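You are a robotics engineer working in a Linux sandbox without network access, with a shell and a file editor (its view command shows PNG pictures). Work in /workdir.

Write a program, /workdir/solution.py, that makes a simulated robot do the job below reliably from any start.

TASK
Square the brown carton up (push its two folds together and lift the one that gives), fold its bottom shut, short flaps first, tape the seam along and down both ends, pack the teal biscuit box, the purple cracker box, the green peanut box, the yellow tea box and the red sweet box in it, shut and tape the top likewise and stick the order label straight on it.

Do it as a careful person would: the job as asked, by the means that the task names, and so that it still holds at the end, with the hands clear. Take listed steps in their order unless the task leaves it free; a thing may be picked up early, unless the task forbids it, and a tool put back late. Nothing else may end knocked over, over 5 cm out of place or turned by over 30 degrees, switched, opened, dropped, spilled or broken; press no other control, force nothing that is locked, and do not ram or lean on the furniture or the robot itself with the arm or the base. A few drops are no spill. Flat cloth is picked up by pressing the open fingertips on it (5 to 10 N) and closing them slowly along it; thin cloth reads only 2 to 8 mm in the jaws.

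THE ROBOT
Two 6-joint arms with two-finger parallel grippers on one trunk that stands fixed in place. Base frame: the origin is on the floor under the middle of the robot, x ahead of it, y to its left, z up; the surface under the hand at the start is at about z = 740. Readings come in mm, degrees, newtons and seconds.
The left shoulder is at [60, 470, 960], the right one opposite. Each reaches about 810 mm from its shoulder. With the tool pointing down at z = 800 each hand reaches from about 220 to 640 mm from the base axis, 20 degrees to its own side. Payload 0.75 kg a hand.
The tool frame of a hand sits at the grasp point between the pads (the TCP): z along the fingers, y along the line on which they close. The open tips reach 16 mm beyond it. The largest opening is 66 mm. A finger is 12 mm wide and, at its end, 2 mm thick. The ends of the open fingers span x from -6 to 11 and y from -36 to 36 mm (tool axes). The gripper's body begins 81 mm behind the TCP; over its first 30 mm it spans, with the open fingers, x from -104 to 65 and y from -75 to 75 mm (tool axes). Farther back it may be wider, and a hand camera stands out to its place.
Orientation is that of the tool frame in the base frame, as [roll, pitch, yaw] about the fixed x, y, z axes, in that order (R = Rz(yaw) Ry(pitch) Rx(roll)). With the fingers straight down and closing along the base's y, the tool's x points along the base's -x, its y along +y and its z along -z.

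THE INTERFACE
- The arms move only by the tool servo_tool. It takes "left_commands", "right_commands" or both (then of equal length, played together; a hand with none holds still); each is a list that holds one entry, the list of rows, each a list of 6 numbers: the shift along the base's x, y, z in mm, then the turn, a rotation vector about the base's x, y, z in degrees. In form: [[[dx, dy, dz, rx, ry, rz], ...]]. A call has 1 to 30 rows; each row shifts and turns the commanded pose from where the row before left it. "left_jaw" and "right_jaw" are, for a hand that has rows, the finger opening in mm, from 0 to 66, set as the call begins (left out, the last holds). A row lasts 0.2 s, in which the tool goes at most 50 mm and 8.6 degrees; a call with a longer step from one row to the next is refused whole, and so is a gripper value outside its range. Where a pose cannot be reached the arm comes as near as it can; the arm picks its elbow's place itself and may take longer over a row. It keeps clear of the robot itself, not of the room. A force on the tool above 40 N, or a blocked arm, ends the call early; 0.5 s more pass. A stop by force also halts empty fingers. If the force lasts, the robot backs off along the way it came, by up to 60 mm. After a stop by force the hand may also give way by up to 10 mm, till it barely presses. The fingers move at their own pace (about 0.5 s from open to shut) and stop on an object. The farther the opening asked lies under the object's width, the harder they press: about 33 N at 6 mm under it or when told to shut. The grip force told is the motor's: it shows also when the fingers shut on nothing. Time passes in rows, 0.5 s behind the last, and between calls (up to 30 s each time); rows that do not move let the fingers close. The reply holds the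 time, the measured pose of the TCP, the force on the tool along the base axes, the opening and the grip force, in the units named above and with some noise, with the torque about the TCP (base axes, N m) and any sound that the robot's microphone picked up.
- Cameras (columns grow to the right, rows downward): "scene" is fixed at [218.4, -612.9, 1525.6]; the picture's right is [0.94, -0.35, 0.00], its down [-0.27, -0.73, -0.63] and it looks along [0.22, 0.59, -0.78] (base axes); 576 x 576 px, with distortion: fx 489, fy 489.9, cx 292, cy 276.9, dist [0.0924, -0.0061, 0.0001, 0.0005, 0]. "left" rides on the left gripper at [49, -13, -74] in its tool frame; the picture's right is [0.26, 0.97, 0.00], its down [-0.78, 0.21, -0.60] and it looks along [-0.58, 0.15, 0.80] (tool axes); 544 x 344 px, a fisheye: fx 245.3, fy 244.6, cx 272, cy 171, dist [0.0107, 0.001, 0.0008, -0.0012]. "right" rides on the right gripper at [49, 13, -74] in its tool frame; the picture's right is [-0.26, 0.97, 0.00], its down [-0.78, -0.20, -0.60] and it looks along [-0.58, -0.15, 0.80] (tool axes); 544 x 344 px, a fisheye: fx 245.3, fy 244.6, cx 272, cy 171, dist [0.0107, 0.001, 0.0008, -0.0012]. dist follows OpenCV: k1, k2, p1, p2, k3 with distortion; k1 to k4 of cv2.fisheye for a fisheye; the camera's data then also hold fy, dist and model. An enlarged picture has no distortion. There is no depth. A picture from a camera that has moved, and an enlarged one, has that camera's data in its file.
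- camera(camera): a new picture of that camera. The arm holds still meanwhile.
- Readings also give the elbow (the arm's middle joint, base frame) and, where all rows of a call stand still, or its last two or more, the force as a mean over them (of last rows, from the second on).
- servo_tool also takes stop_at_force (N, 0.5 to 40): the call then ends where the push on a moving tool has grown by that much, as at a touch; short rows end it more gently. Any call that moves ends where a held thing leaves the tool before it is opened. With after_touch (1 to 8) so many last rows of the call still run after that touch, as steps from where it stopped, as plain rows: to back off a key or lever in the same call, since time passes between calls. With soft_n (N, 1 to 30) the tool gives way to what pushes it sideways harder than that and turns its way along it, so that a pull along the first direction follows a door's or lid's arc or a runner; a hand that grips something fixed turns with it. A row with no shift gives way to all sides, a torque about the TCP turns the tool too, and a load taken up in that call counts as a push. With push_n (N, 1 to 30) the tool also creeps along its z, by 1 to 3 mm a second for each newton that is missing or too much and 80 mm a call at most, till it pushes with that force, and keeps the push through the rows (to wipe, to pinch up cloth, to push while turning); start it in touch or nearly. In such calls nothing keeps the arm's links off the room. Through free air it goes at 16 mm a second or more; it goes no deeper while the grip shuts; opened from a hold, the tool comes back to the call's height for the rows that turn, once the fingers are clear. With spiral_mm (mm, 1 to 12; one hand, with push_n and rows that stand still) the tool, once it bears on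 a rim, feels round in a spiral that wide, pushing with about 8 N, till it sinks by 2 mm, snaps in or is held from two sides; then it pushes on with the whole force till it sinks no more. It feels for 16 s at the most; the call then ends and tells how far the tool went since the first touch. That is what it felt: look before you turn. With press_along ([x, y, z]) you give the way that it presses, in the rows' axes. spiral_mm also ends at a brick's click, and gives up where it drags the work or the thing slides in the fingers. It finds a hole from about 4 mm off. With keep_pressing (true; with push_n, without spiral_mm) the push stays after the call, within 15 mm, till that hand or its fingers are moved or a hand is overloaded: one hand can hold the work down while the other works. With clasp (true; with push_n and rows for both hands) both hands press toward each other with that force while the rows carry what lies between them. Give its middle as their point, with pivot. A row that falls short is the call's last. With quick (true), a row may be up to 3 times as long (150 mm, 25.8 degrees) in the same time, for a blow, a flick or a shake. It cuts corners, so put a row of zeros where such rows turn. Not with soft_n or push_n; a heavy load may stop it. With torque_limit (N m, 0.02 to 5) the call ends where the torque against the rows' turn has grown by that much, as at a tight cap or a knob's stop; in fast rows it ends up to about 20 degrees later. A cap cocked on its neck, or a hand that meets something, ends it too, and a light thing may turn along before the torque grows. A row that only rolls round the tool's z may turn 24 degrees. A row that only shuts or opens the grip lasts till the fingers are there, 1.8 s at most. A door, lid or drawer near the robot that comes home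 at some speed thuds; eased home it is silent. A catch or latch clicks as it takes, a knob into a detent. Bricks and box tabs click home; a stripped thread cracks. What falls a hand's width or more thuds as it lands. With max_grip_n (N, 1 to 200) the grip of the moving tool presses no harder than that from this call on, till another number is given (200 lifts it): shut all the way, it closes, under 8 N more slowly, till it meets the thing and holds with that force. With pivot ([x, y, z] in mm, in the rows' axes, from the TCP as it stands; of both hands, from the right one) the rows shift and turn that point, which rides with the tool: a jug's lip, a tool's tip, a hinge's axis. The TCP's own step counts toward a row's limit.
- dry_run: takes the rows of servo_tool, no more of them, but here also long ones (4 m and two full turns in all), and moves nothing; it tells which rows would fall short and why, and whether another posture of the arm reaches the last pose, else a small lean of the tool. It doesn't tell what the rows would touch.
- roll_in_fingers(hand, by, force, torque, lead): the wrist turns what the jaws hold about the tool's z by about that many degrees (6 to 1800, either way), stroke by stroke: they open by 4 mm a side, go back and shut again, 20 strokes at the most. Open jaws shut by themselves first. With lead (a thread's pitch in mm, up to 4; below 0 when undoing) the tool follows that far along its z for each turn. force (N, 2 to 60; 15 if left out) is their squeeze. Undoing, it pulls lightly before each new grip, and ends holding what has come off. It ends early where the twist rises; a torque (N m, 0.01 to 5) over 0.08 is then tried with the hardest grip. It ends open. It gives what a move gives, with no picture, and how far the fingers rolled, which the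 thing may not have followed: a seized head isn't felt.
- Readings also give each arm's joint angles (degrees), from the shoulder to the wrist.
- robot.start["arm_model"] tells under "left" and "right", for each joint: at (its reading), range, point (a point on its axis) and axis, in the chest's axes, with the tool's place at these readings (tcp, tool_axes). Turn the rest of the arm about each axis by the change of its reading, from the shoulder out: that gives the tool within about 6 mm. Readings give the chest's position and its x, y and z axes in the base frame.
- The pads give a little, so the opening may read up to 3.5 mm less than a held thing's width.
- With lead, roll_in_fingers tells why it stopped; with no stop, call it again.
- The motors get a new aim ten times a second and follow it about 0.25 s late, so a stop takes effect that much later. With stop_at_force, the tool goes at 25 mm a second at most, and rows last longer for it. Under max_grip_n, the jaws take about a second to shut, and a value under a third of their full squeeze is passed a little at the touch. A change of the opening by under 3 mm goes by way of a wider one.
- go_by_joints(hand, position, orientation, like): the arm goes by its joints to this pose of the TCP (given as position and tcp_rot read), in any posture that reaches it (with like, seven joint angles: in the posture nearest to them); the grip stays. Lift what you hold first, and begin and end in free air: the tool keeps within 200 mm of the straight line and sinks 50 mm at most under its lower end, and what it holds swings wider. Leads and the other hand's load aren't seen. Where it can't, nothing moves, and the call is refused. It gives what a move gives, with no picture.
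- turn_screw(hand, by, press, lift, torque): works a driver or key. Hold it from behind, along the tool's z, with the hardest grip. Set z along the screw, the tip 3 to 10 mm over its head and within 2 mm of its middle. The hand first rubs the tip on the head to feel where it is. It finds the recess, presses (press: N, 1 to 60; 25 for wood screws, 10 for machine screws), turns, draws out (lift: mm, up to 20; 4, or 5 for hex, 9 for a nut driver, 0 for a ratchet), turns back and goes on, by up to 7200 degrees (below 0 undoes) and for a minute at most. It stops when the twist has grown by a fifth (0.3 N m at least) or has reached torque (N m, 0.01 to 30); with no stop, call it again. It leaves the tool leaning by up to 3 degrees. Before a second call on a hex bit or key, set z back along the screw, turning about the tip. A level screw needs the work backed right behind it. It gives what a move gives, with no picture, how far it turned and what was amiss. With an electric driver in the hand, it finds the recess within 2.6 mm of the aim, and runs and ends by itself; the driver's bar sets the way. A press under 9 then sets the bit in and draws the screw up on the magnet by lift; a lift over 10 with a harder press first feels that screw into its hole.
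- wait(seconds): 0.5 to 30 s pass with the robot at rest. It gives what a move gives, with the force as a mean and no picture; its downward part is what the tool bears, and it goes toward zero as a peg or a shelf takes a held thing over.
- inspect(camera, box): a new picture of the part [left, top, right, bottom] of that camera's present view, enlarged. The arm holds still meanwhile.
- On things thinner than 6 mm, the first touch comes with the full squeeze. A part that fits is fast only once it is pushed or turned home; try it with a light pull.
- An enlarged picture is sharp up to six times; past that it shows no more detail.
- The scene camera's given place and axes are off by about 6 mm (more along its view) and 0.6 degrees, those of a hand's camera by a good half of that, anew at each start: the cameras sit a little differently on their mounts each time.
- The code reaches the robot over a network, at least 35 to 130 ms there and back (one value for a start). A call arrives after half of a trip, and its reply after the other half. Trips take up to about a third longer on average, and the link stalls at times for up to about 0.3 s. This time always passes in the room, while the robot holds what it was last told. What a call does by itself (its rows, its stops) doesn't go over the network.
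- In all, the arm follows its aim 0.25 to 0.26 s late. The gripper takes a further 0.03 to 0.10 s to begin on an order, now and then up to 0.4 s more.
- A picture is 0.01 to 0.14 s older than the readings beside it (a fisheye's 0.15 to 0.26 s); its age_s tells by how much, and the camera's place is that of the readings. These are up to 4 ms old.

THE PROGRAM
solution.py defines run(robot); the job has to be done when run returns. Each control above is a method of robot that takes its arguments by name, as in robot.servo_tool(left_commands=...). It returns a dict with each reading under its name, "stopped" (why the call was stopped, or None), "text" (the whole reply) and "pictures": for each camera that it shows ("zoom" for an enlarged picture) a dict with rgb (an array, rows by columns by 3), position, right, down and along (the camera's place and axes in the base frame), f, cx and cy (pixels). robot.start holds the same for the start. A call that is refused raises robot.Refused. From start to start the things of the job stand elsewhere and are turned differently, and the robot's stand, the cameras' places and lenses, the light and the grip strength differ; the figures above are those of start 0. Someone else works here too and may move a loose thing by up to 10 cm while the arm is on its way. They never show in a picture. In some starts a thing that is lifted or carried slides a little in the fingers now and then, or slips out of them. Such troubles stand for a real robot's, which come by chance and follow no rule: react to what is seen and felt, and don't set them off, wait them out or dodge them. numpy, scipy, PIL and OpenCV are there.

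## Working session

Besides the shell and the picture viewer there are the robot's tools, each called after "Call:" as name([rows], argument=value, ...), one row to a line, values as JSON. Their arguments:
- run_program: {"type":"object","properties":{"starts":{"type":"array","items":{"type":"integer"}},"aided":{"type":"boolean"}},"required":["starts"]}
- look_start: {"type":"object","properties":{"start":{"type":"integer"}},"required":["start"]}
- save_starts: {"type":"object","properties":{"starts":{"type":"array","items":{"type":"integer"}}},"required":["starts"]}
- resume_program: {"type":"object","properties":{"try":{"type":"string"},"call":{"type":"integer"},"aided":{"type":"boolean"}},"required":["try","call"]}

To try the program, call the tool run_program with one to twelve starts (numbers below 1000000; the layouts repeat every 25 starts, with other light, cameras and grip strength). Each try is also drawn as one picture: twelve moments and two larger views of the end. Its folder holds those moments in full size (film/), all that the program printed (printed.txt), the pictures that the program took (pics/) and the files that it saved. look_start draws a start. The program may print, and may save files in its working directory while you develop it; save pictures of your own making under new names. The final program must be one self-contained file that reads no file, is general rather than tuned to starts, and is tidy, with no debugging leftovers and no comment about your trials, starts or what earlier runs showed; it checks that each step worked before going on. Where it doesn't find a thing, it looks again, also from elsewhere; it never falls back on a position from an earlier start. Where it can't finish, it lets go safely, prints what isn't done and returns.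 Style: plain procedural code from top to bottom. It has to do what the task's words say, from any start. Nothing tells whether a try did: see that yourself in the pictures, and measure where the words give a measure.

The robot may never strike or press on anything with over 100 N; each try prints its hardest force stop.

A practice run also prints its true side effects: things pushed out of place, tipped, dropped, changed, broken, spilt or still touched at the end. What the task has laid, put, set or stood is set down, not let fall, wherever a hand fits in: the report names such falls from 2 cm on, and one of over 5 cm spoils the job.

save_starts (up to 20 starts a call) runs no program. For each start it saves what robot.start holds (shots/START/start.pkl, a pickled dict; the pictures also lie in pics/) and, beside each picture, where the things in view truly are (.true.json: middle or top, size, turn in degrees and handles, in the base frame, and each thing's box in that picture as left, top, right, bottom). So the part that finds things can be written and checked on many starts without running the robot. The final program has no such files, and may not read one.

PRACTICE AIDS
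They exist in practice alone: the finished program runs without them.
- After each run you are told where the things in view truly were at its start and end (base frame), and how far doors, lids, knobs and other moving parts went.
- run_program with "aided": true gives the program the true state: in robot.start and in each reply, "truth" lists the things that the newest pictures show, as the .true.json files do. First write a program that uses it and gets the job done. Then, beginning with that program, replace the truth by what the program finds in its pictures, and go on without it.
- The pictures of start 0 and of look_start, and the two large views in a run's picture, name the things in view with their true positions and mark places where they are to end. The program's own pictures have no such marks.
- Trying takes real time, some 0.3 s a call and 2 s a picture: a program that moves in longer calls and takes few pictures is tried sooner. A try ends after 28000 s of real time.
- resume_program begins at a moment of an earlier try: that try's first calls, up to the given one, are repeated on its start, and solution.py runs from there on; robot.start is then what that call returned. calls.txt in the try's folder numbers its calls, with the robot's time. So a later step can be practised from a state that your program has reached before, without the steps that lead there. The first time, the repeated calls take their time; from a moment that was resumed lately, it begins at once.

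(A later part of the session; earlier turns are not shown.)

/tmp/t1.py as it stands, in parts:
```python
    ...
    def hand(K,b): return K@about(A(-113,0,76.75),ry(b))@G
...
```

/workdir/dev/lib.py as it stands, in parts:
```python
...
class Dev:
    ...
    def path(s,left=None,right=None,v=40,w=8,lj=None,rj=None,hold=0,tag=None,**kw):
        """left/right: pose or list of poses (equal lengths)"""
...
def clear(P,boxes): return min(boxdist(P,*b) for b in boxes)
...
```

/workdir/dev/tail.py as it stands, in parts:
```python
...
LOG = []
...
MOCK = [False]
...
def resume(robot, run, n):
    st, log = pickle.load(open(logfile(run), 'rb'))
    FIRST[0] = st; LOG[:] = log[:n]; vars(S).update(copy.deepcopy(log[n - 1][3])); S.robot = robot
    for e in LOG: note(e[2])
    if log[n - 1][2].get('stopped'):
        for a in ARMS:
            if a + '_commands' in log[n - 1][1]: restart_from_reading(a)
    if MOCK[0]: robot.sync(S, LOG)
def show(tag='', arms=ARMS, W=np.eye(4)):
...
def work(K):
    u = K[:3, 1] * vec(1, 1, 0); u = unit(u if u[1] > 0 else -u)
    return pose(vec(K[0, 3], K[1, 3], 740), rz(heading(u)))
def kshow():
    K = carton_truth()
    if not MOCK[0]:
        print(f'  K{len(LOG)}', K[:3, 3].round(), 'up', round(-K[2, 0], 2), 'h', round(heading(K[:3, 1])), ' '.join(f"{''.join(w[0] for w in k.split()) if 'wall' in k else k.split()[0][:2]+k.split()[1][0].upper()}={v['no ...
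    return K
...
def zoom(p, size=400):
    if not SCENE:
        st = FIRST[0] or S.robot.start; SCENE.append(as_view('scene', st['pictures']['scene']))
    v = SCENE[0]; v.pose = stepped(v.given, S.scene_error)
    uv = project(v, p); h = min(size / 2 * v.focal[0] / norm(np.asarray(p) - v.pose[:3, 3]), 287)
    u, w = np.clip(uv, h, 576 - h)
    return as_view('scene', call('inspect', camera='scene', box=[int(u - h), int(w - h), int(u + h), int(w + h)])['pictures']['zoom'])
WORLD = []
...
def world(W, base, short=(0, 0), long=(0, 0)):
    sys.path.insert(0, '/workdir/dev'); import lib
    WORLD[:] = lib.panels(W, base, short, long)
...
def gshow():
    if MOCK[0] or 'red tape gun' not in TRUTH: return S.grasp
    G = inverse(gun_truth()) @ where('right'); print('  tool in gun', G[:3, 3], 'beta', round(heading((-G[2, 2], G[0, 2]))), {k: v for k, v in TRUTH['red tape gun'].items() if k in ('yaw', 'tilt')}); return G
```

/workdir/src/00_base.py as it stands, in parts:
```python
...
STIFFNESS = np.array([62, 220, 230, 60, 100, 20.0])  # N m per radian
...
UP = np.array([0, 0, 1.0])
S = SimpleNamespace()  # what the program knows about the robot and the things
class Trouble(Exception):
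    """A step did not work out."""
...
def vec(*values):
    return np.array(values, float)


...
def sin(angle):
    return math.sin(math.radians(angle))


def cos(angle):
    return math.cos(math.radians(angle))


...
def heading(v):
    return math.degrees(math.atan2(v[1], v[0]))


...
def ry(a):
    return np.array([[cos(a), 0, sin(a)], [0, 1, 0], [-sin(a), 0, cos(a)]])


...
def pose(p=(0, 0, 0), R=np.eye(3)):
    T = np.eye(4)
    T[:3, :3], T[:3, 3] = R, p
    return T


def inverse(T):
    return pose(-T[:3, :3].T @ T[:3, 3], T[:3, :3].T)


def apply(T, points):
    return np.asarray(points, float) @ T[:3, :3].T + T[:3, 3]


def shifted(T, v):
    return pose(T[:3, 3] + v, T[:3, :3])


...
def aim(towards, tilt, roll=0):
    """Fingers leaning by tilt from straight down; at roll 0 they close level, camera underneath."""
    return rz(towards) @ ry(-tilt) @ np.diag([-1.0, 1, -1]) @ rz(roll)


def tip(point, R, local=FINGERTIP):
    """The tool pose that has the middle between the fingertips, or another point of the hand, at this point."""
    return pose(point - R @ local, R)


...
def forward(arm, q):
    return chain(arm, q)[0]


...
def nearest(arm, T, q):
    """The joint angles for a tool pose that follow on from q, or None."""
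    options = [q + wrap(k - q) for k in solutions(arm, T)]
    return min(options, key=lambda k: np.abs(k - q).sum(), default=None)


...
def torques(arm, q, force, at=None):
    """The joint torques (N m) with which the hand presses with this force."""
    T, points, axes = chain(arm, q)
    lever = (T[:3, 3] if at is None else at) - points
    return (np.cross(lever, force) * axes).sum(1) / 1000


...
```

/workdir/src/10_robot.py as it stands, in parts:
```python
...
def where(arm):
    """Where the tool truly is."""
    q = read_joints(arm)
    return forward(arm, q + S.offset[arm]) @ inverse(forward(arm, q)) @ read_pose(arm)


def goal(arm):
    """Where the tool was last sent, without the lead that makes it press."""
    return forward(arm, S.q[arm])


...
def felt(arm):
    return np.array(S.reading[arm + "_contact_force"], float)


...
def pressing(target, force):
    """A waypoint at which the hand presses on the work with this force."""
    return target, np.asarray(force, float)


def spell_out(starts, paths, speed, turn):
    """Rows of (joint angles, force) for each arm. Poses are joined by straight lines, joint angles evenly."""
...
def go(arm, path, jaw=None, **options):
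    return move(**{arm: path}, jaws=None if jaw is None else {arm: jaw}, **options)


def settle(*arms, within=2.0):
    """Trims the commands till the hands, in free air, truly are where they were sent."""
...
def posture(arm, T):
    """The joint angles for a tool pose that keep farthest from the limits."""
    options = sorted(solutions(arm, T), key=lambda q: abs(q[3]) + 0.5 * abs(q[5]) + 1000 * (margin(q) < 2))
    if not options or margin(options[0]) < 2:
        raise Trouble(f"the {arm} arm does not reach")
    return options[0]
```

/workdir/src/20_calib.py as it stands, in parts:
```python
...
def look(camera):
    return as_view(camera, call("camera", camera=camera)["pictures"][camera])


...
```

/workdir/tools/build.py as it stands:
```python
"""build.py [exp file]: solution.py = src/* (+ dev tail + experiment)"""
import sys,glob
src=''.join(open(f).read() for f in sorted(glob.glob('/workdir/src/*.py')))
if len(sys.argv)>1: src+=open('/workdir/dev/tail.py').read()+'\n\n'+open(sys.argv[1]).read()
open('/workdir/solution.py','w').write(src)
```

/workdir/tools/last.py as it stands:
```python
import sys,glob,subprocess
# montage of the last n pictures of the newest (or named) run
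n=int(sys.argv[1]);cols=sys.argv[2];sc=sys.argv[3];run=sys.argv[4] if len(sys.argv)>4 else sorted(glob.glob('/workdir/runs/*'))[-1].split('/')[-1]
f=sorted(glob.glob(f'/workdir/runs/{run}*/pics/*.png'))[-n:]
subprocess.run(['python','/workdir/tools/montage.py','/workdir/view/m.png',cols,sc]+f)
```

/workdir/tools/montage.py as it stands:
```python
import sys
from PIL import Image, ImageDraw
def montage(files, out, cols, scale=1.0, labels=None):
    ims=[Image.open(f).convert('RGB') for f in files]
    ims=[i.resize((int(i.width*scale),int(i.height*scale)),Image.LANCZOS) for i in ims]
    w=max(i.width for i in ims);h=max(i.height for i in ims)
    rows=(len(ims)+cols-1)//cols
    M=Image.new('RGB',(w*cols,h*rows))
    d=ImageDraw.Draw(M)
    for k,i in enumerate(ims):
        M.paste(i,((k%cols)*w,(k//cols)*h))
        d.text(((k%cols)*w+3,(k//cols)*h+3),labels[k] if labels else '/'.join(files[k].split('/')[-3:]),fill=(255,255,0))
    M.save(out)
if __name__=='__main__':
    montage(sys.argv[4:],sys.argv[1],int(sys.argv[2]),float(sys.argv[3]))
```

View /workdir/view/m.png

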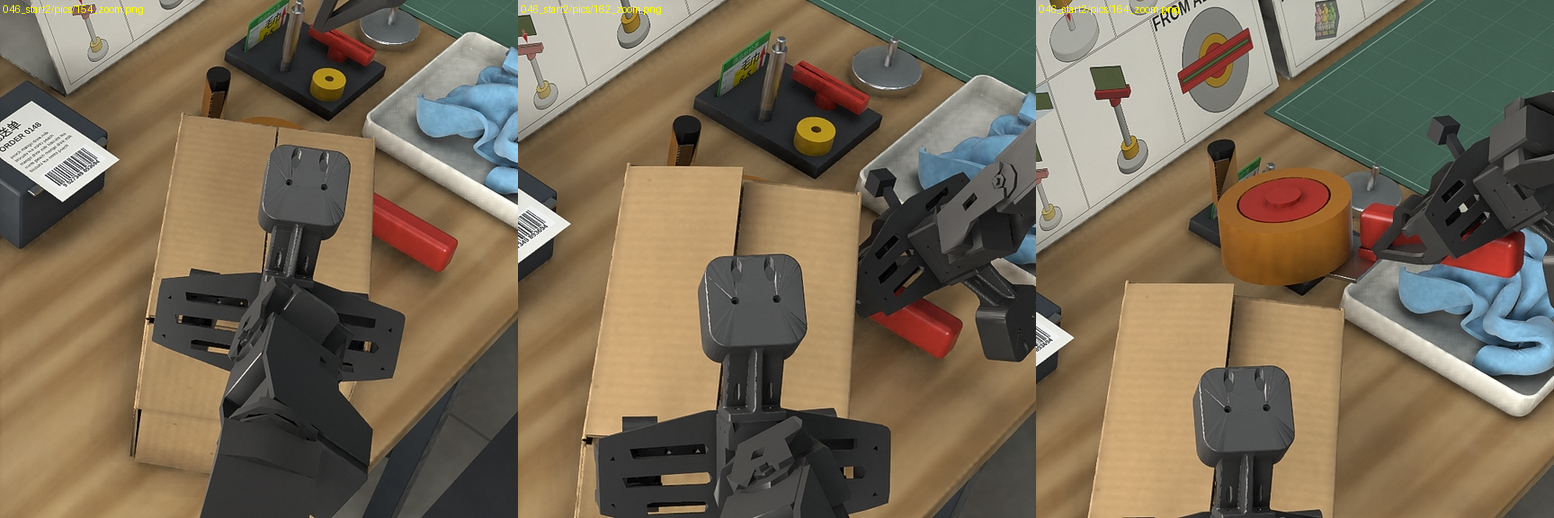

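```bash
cd /workdir
cat > exp/common.py <<'EOF'
ROLLER = vec(141.5, -50.5, 0)
def gunpose(W, u, z, phi, v=0):
    R = W[:3, :3] @ ry(-phi) @ np.column_stack([(0, 0, -1), (-1, 0, 0), (0, 1, 0)])
    return pose(apply(W, (u, v, z)) - R @ ROLLER, R)
def carry(G, F=(0, 0, 0)):
    """waypoint: gun at G, roller pressing with F"""
    T = G @ S.grasp; q = nearest('right', T, S.q['right'])
    if q is None: raise Trouble('reach')
    tau = torques('right', q, UP * 5.5, apply(G, (20, 0, 0))) + torques('right', q, np.asarray(F, float), apply(G, ROLLER))
    return forward('right', q + np.degrees(tau / STIFFNESS))
def rshow(tag, W):
    if MOCK[0]: return
    G = where('right') @ inverse(S.grasp); L = inverse(W) @ G
    print(f'[{len(LOG)}]', tag, 'roller', apply(L, ROLLER).round(), 'phi', round(heading((-L[2, 0], L[0, 0]))), 'axis', L[:3, 2].round(2).tolist(), 'F', (felt('right') @ W[:3, :3]).round(), ' '.join('>>' + l[:150] for l in S.reading['text'].split('\n') if l.strip() and not l.startswith(('time_s', 'left', 'right', 'chest', 'stop'))))
EOF
cat exp/common.py > exp/tape1.py; cat >> exp/tape1.py <<'EOF'
def run(robot):
    resume(robot, '046', 119)
    S.grasp = pose((-51.6, -21.5, -8), ry(-50) @ aim(0, 0, 180))
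    W = work(kshow()); h = heading(W[:3, 0])
    def hold(z): return tip(apply(W, (80, 0, 189 + z)), aim(h + 180, 48))
    go('left', [shifted(goal('left'), -15 * W[:3, 0] + UP * 10), shifted(goal('left'), -15 * W[:3, 0] + UP * 50)], speed=10)
    W = work(kshow()); h = heading(W[:3, 0]); world(W, 76, (90, 90), (90, 90))
    go('left', hold(50)); settle('left'); go('left', [pressing(hold(25), -UP * 12), pressing(hold(0), -UP * 18)], speed=8); show('hold', ['left'], W)
    W = work(kshow())
    start = carry(gunpose(W, -165, 215, 8)); q1 = posture('right', start); print(S.q['right'], q1)
    up = tip(vec(430, -400, 1090), aim(30, 35, 180)); q0 = nearest('right', up, S.q['right']); print(q0)
    go('right', [q0, q1], speed=30, turn=6); rshow('near', W)
    zoom(apply(W, (-130, 0, 260)), 520); S.grasp = gshow(); look('left')
    go('right', [carry(gunpose(W, -165, 150, 8)), carry(gunpose(W, -140, 142, 8))], speed=15); rshow('before', W)
    go('right', carry(gunpose(W, -125.5, 142, 8), W[:3, 0] * 3), speed=4, hold=3); rshow('touch', W); kshow()
    go('right', carry(gunpose(W, -125.5, 189, 8), W[:3, 0] * 3), speed=6); rshow('up', W); kshow()
    go('right', [carry(gunpose(W, -113.5 - 12 * cos(a), 189 + 12 * sin(a), 8), (W[:3, 0] * cos(a) - UP * sin(a)) * 4) for a in (30, 60, 90)] + [carry(gunpose(W, -90, 201, 8), -UP * 6)], speed=6); rshow('over', W); kshow()
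    go('right', carry(gunpose(W, -40, 201, 8), -UP * 6), speed=8); rshow('top', W); kshow()
    zoom(apply(W, (-80, 0, 220)), 400); gshow(); look('left')
EOF
python3 tools/build.py exp/tape1.py; timeout 200 python3 tools/mock2.py 2>&1 | tail
```

```text
   call 122 left clearance 6 at row 8/8
[  17.4   -2.5  134.1  -27.3   18.3 -141. ] [ 15.9   3.7  77.5  20.3  61.4 -19.2]
[   1.6  -18.6  108.3   18.4   60.  -213.3]
!! call 123 right margin -37 q5 22 jump 7 [ 10.7  -4.   87.6  22.1  60.7 -86.4] [ 492.2 -321.9 1147.9]
mock ok, time 26 calls 133
```

```bash
cd /workdir; cat >> exp/common.py <<'EOF'
GUNPTS = np.array([(35.5 + 54 * cos(a), 8.5 + 54 * sin(a), z) for a in range(0, 360, 20) for z in (-29, 0, 25)] + [(141.5 + 12 * cos(a), -50.5 + 12 * sin(a), z) for a in range(0, 360, 45) for z in (-29, 0, 25)] + [(x, y, z) for x in range(-153, -30, 20) for y in (-32, -10) for z in (-15, 15)])
def sweep(path):
    sys.path.insert(0, '/workdir/dev'); import lib
    rows = spell_out({'right': (S.q['right'], np.zeros(3))}, {'right': path}, 30, 6)['right']
    P = [apply(forward('right', r[0]) @ inverse(S.grasp), GUNPTS) for r in rows]
    print('sweep', [round(lib.clear(p, WORLD)) for p in P], np.vstack(P).min(0), np.vstack(P).max(0))
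EOF
python3 - <<'EOF'
s=open('/workdir/exp/tape1.py').read();s=s[s.index('def run'):]
s=s.replace("up = tip(vec(430, -400, 1090), aim(30, 35, 180)); q0 = nearest('right', up, S.q['right']); print(q0)","q0 = vec(5, -15, 95, 0, 50, -150); sweep([q0, q1])")
open('/workdir/exp/tape1.py','w').write(open('/workdir/exp/common.py').read()+s)
EOF
python3 tools/build.py exp/tape1.py; timeout 200 python3 tools/mock2.py 2>&1 | tail
```

```text
   call 122 left clearance 6 at row 8/8
[  17.4   -2.5  134.1  -27.3   18.3 -141. ] [ 15.9   3.7  77.5  20.3  61.4 -19.2]
sweep [108, 125, 141, 154, 166, 180, 198, 218, 240, 263, 286, 310, 308, 306, 303, 302, 301, 300, 299, 297, 289, 280, 270, 260, 251, 240, 222, 202, 182, 163, 143, 123, 104, 86, 69, 52] [ 328.3 -532.2  816. ] [ 689.7 -206.2 1262.1]
mock ok, time 24 calls 133
```

Call:
resume_program(try="046_start2", call=119, aided=true)

```text
start 2: the program ran to its end; ended at 226 s after 15 calls; force stops 0; side effects: order box back bottom is still touched; order box front bottom is still touched; tape gun is still touched; picture: runs/047_start2/film.png
truly, at the start (base frame, mm): brown carton middle [434.0, 50.0, 742.0], turned -90.0 degrees; teal biscuit box middle [359.0, 225.0, 758.0], turned 2.0 degrees; brown carton inside top [384.0, 50.0, 818.0], turned -90.0 degrees; purple cracker box middle [319.0, 326.0, 760.0], turned 175.0 degrees; green peanut box middle [509.0, 253.0, 757.0], turned -135.0 degrees; yellow tea box middle [667.0, 123.0, 761.0], turned 96.0 degrees; red sweet box middle [606.0, 313.0, 753.0], turned -93.0 degrees; order label middle [649.0, -145.0, 815.0], turned -90.0 degrees; brown carton back bottom flap middle [340.0, -100.0, 751.0], turned to 0.0 degrees (shut 90.0, open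 0.0); brown carton front bottom flap middle [340.0, 50.0, 742.0], turned to 0.0 degrees (shut 90.0, open 0.0); brown carton back wall middle [434.0, -100.0, 751.0], turned to 178.0 degrees (shut 90.0, open 0.0); brown carton left bottom flap middle [344.0, 85.0, 748.0], turned to 0.0 degrees (shut 90.0, open 0.0); brown carton left wall middle [434.0, 85.0, 748.0], turned to 2.0 degrees (shut 90.0, open 0.0); brown carton back top flap middle [528.0, -100.0, 751.0], turned to 0.0 degrees (shut 90.0, open 0.0); brown carton front top flap middle [528.0, 50.0, 742.0], turned to 0.0 degrees (shut 90.0, open 0.0); brown carton left top flap middle [524.0, 85.0, 748.0], turned to 0.0 degrees (shut 90.0, open 0.0)
truly, at the end (base frame, mm): brown carton middle [336.0, -154.0, 871.0], turned -55.0 degrees; teal biscuit box middle [356.0, 227.0, 758.0], turned 3.0 degrees; brown carton inside top [398.0, -110.0, 921.0], turned -55.0 degrees; purple cracker box middle [319.0, 326.0, 760.0], turned 175.0 degrees; green peanut box middle [509.0, 253.0, 757.0], turned -135.0 degrees; yellow tea box middle [667.0, 123.0, 761.0], turned 96.0 degrees; red sweet box middle [606.0, 313.0, 753.0], turned -93.0 degrees; order label middle [649.0, -145.0, 815.0], turned -90.0 degrees; brown carton left bottom flap middle [356.0, -53.0, 922.0], turned to 91.7 degrees (shut 90.0, open 0.0); brown carton left wall middle [335.0, -21.0, 871.0], turned to 87.9 degrees (shut 90.0, open 0.0); red tape gun middle [463.0, -205.0, 1074.0], turned 129.0 degrees; brown carton front bottom flap middle [367.0, -132.0, 927.0], turned to 90.4 degrees (shut 90.0, open 0.0); brown carton back bottom flap middle [433.0, -92.0, 927.0], turned to 90.5 degrees (shut 90.0, open 0.0); brown carton back wall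 middle [464.0, -70.0, 871.0], turned to 92.1 degrees (shut 90.0, open 0.0); brown carton left top flap middle [335.0, -21.0, 781.0], turned to -0.0 degrees (shut 90.0, open 0.0); brown carton right bottom flap middle [444.0, -172.0, 919.0], turned to 95.9 degrees (shut 90.0, open 0.0)
truly, parts that move: brown carton back bottom flap turns from 90 (shut) to 0 (open) degrees: 0 at the start, 0 to 90.7 on the way, 90.5 at the end; brown carton front bottom flap turns from 90 (shut) to 0 (open) degrees: 0 at the start, 0 to 90.7 on the way, 90.4 at the end; brown carton back wall turns from 90 (shut) to 0 (open) degrees: 178 at the start, 89.8 to 178 on the way, 92.1 at the end; brown carton left bottom flap turns from 90 (shut) to 0 (open) degrees: 0 at the start, 0 to 95.8 on the way, 91.7 at the end; brown carton left wall turns from 90 (shut) to 0 (open) degrees: 2 at the start, 2 to 90.2 on the way, 87.9 at the end; brown carton back top flap turns from 90 (shut) to 0 (open) degrees: 0 at the start, -1.7 to 0 on the way, -1.7 at the end; brown carton front top flap turns from 90 (shut) to 0 (open) degrees: 0 at the start, 0 to 0 on the way, 0 at the end; brown carton left top flap turns from 90 (shut) to 0 (open) degrees: 0 at the start, 0 to 0 on the way, -0 at the end
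  K119 [390. -98. 884.] up 0.99 h 124 baB=81 bw=91 frB=90 leB=94 riB=96
  K120 [ 400. -112.  871.] up 1.0 h 125 baB=52 bw=92 frB=53 leB=89
[123] hold |L [ 79  -2 192] e[-1 -2  3] r0 F[ 0  0 26] w62
  K123 [ 399. -112.  871.] up 1.0 h 125 baB=90 bw=92 frB=90 leB=90 riB=96
[  17.4   -2.5  134.1  -27.3   18.3 -141. ] [ 13.4   5.3  75.4  22.1  62.9 -22.1]
sweep [90, 107, 123, 139, 153, 170, 188, 209, 231, 254, 278, 303, 302, 299, 297, 296, 295, 294, 293, 288, 280, 271, 262, 253, 244, 233, 215, 196, 177, 158, 139, 120, 102, 85, 68, 52] [ 328.3 -533.9  816. ] [ 689.7 -219.4 1262.3]
[125] near roller [-164.   -3.  220.] phi 8 axis [-0.0, 1.0, -0.01] F [  4.  10. -10.] 
  tool in gun [-54.7 -12.9  -7.1] beta 50 {'yaw': 122.0, 'tilt': 90}
[128] before roller [-137.   -3.  145.] phi 8 axis [0.0, 1.0, -0.01] F [ -5. -12.  -2.] 
[129] touch roller [-124.   -4.  145.] phi 8 axis [-0.0, 1.0, -0.01] F [ -7. -11.  -2.] 
  K129 [ 399. -112.  871.] up 1.0 h 125 baB=90 bw=92 frB=90 leB=92 riB=96
[130] up roller [-118.   -3.  194.] phi 9 axis [-0.0, 1.0, -0.01] F [-3. -3. -8.] 
  K130 [ 399. -112.  871.] up 1.0 h 125 baB=90 bw=92 frB=90 leB=92 riB=96
[131] over roller [-115.    1.  198.] phi 5 axis [-0.01, 1.0, -0.0] F [ -7. -10.   5.] >>heard: rip
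  K131 [ 399. -112.  871.] up 1.0 h 125 baB=90 bw=92 frB=90 leB=92 riB=96
[132] top roller [-44.  -1. 200.] phi 8 axis [0.0, 1.0, -0.0] F [ -1. -10.   5.] >>heard: rip
  K132 [ 399. -112.  871.] up 1.0 h 125 baB=90 bw=92 frB=90 leB=92 riB=96
  tool in gun [-54.6 -12.6  -7.8] beta 50 {'yaw': 129.0, 'tilt': 89}
```

```bash
cd /workdir; python3 tools/last.py 4 2 1
```

```text
(no output)
```

View /workdir/view/m.png

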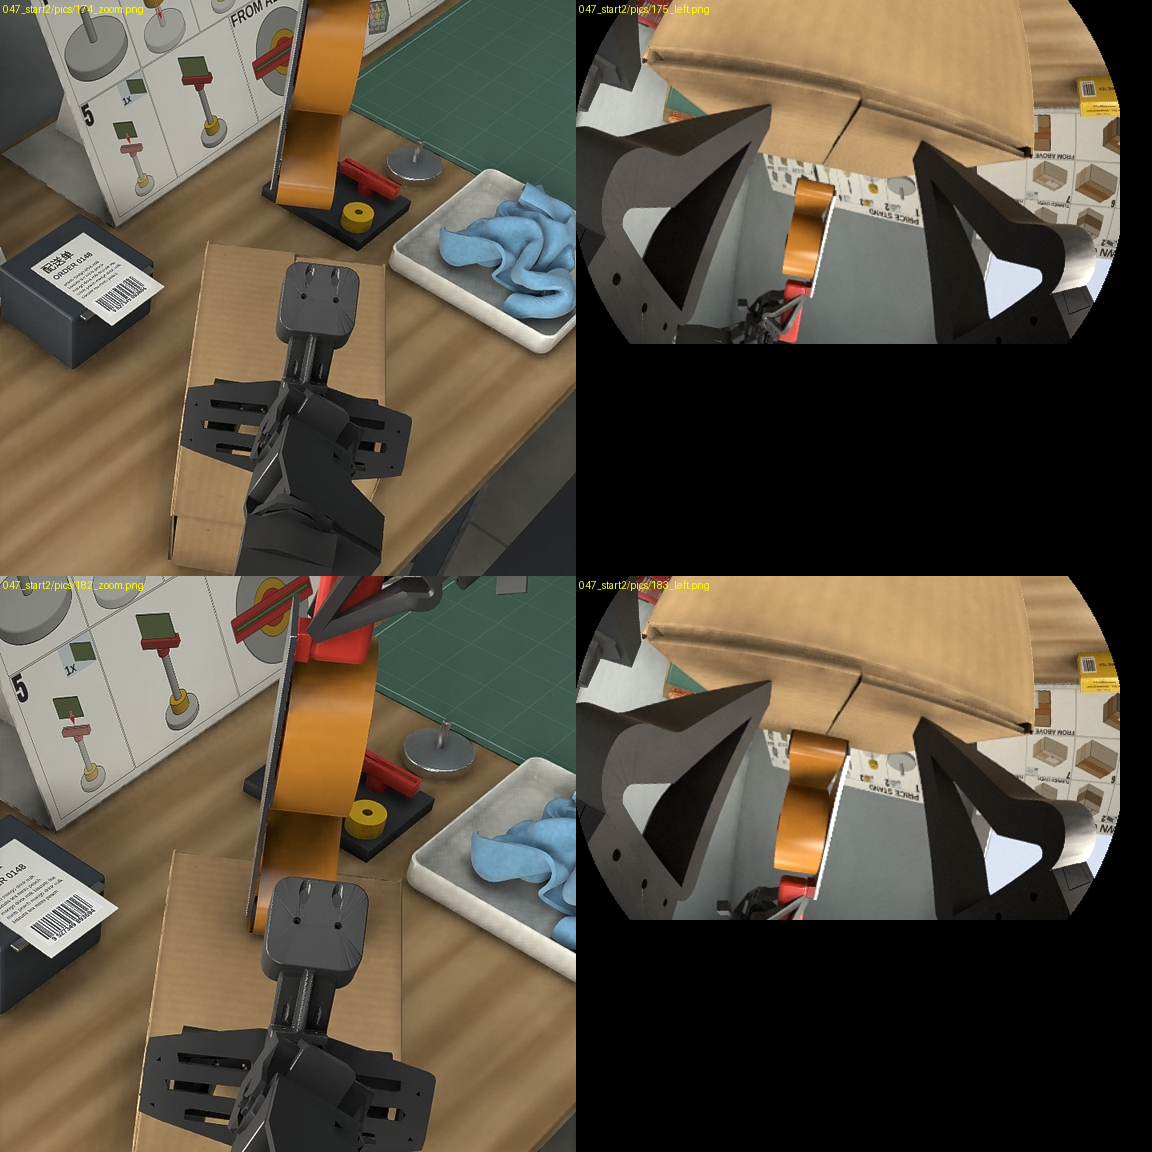

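```bash
cd /workdir
cat exp/common.py > exp/tape2.py; cat >> exp/tape2.py <<'EOF'
def run(robot):
    resume(robot, '047', 134)
    W = work(kshow()); h = heading(W[:3, 0])
    go('right', carry(gunpose(W, 15, 201, 8), -UP * 8), speed=10); rshow('mid', W); kshow()
    def back(u, z, t): return tip(apply(W, (u, 0, z)), aim(h + 180, t))
    go('left', [back(82, 215, 48), back(235, 280, 30)], speed=20); kshow(); look('left'); zoom(apply(W, (-30, 0, 200)), 380)
    for u in (60, 105):
        go('right', carry(gunpose(W, u, 201, 8), -UP * 10), speed=8); rshow('on', W); W2 = work(kshow())
    look('left'); zoom(apply(W, (0, 0, 200)), 380)
    go('left', back(300, 230, 25)); W = W2
    for u, z in ((125, 199), (140, 185), (142, 165), (142, 145), (142, 130)):
        go('right', carry(gunpose(W, u, z, 8)), speed=5); rshow('down', W); kshow()
    look('left'); zoom(apply(W, (80, 0, 170)), 380)
EOF
python3 tools/build.py exp/tape2.py; timeout 200 python3 tools/mock2.py 2>&1 | tail
```

```text
mock ok, time 18 calls 150
```

```bash
cd /workdir; ls; wc -l src/*.py dev/*.py exp/*.py tools/*.py
```

```text
cal
dev
exp
log2.pkl
pics
runs
shots
solution.py
src
start0
tools
view
  195 src/00_base.py
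  168 src/10_robot.py
  194 src/20_calib.py
  323 dev/lib.py
   24 dev/sol.py
   95 dev/tail.py
   20 exp/common.py
   16 exp/gun1.py
   23 exp/long1.py
    9 exp/survey.py
   39 exp/tape1.py
   33 exp/tape2.py
    5 tools/build.py
    5 tools/last.py
   18 tools/layouts.py
   45 tools/mock.py
   36 tools/mock2.py
   15 tools/montage.py
   16 tools/trace.py
 1279 total
```

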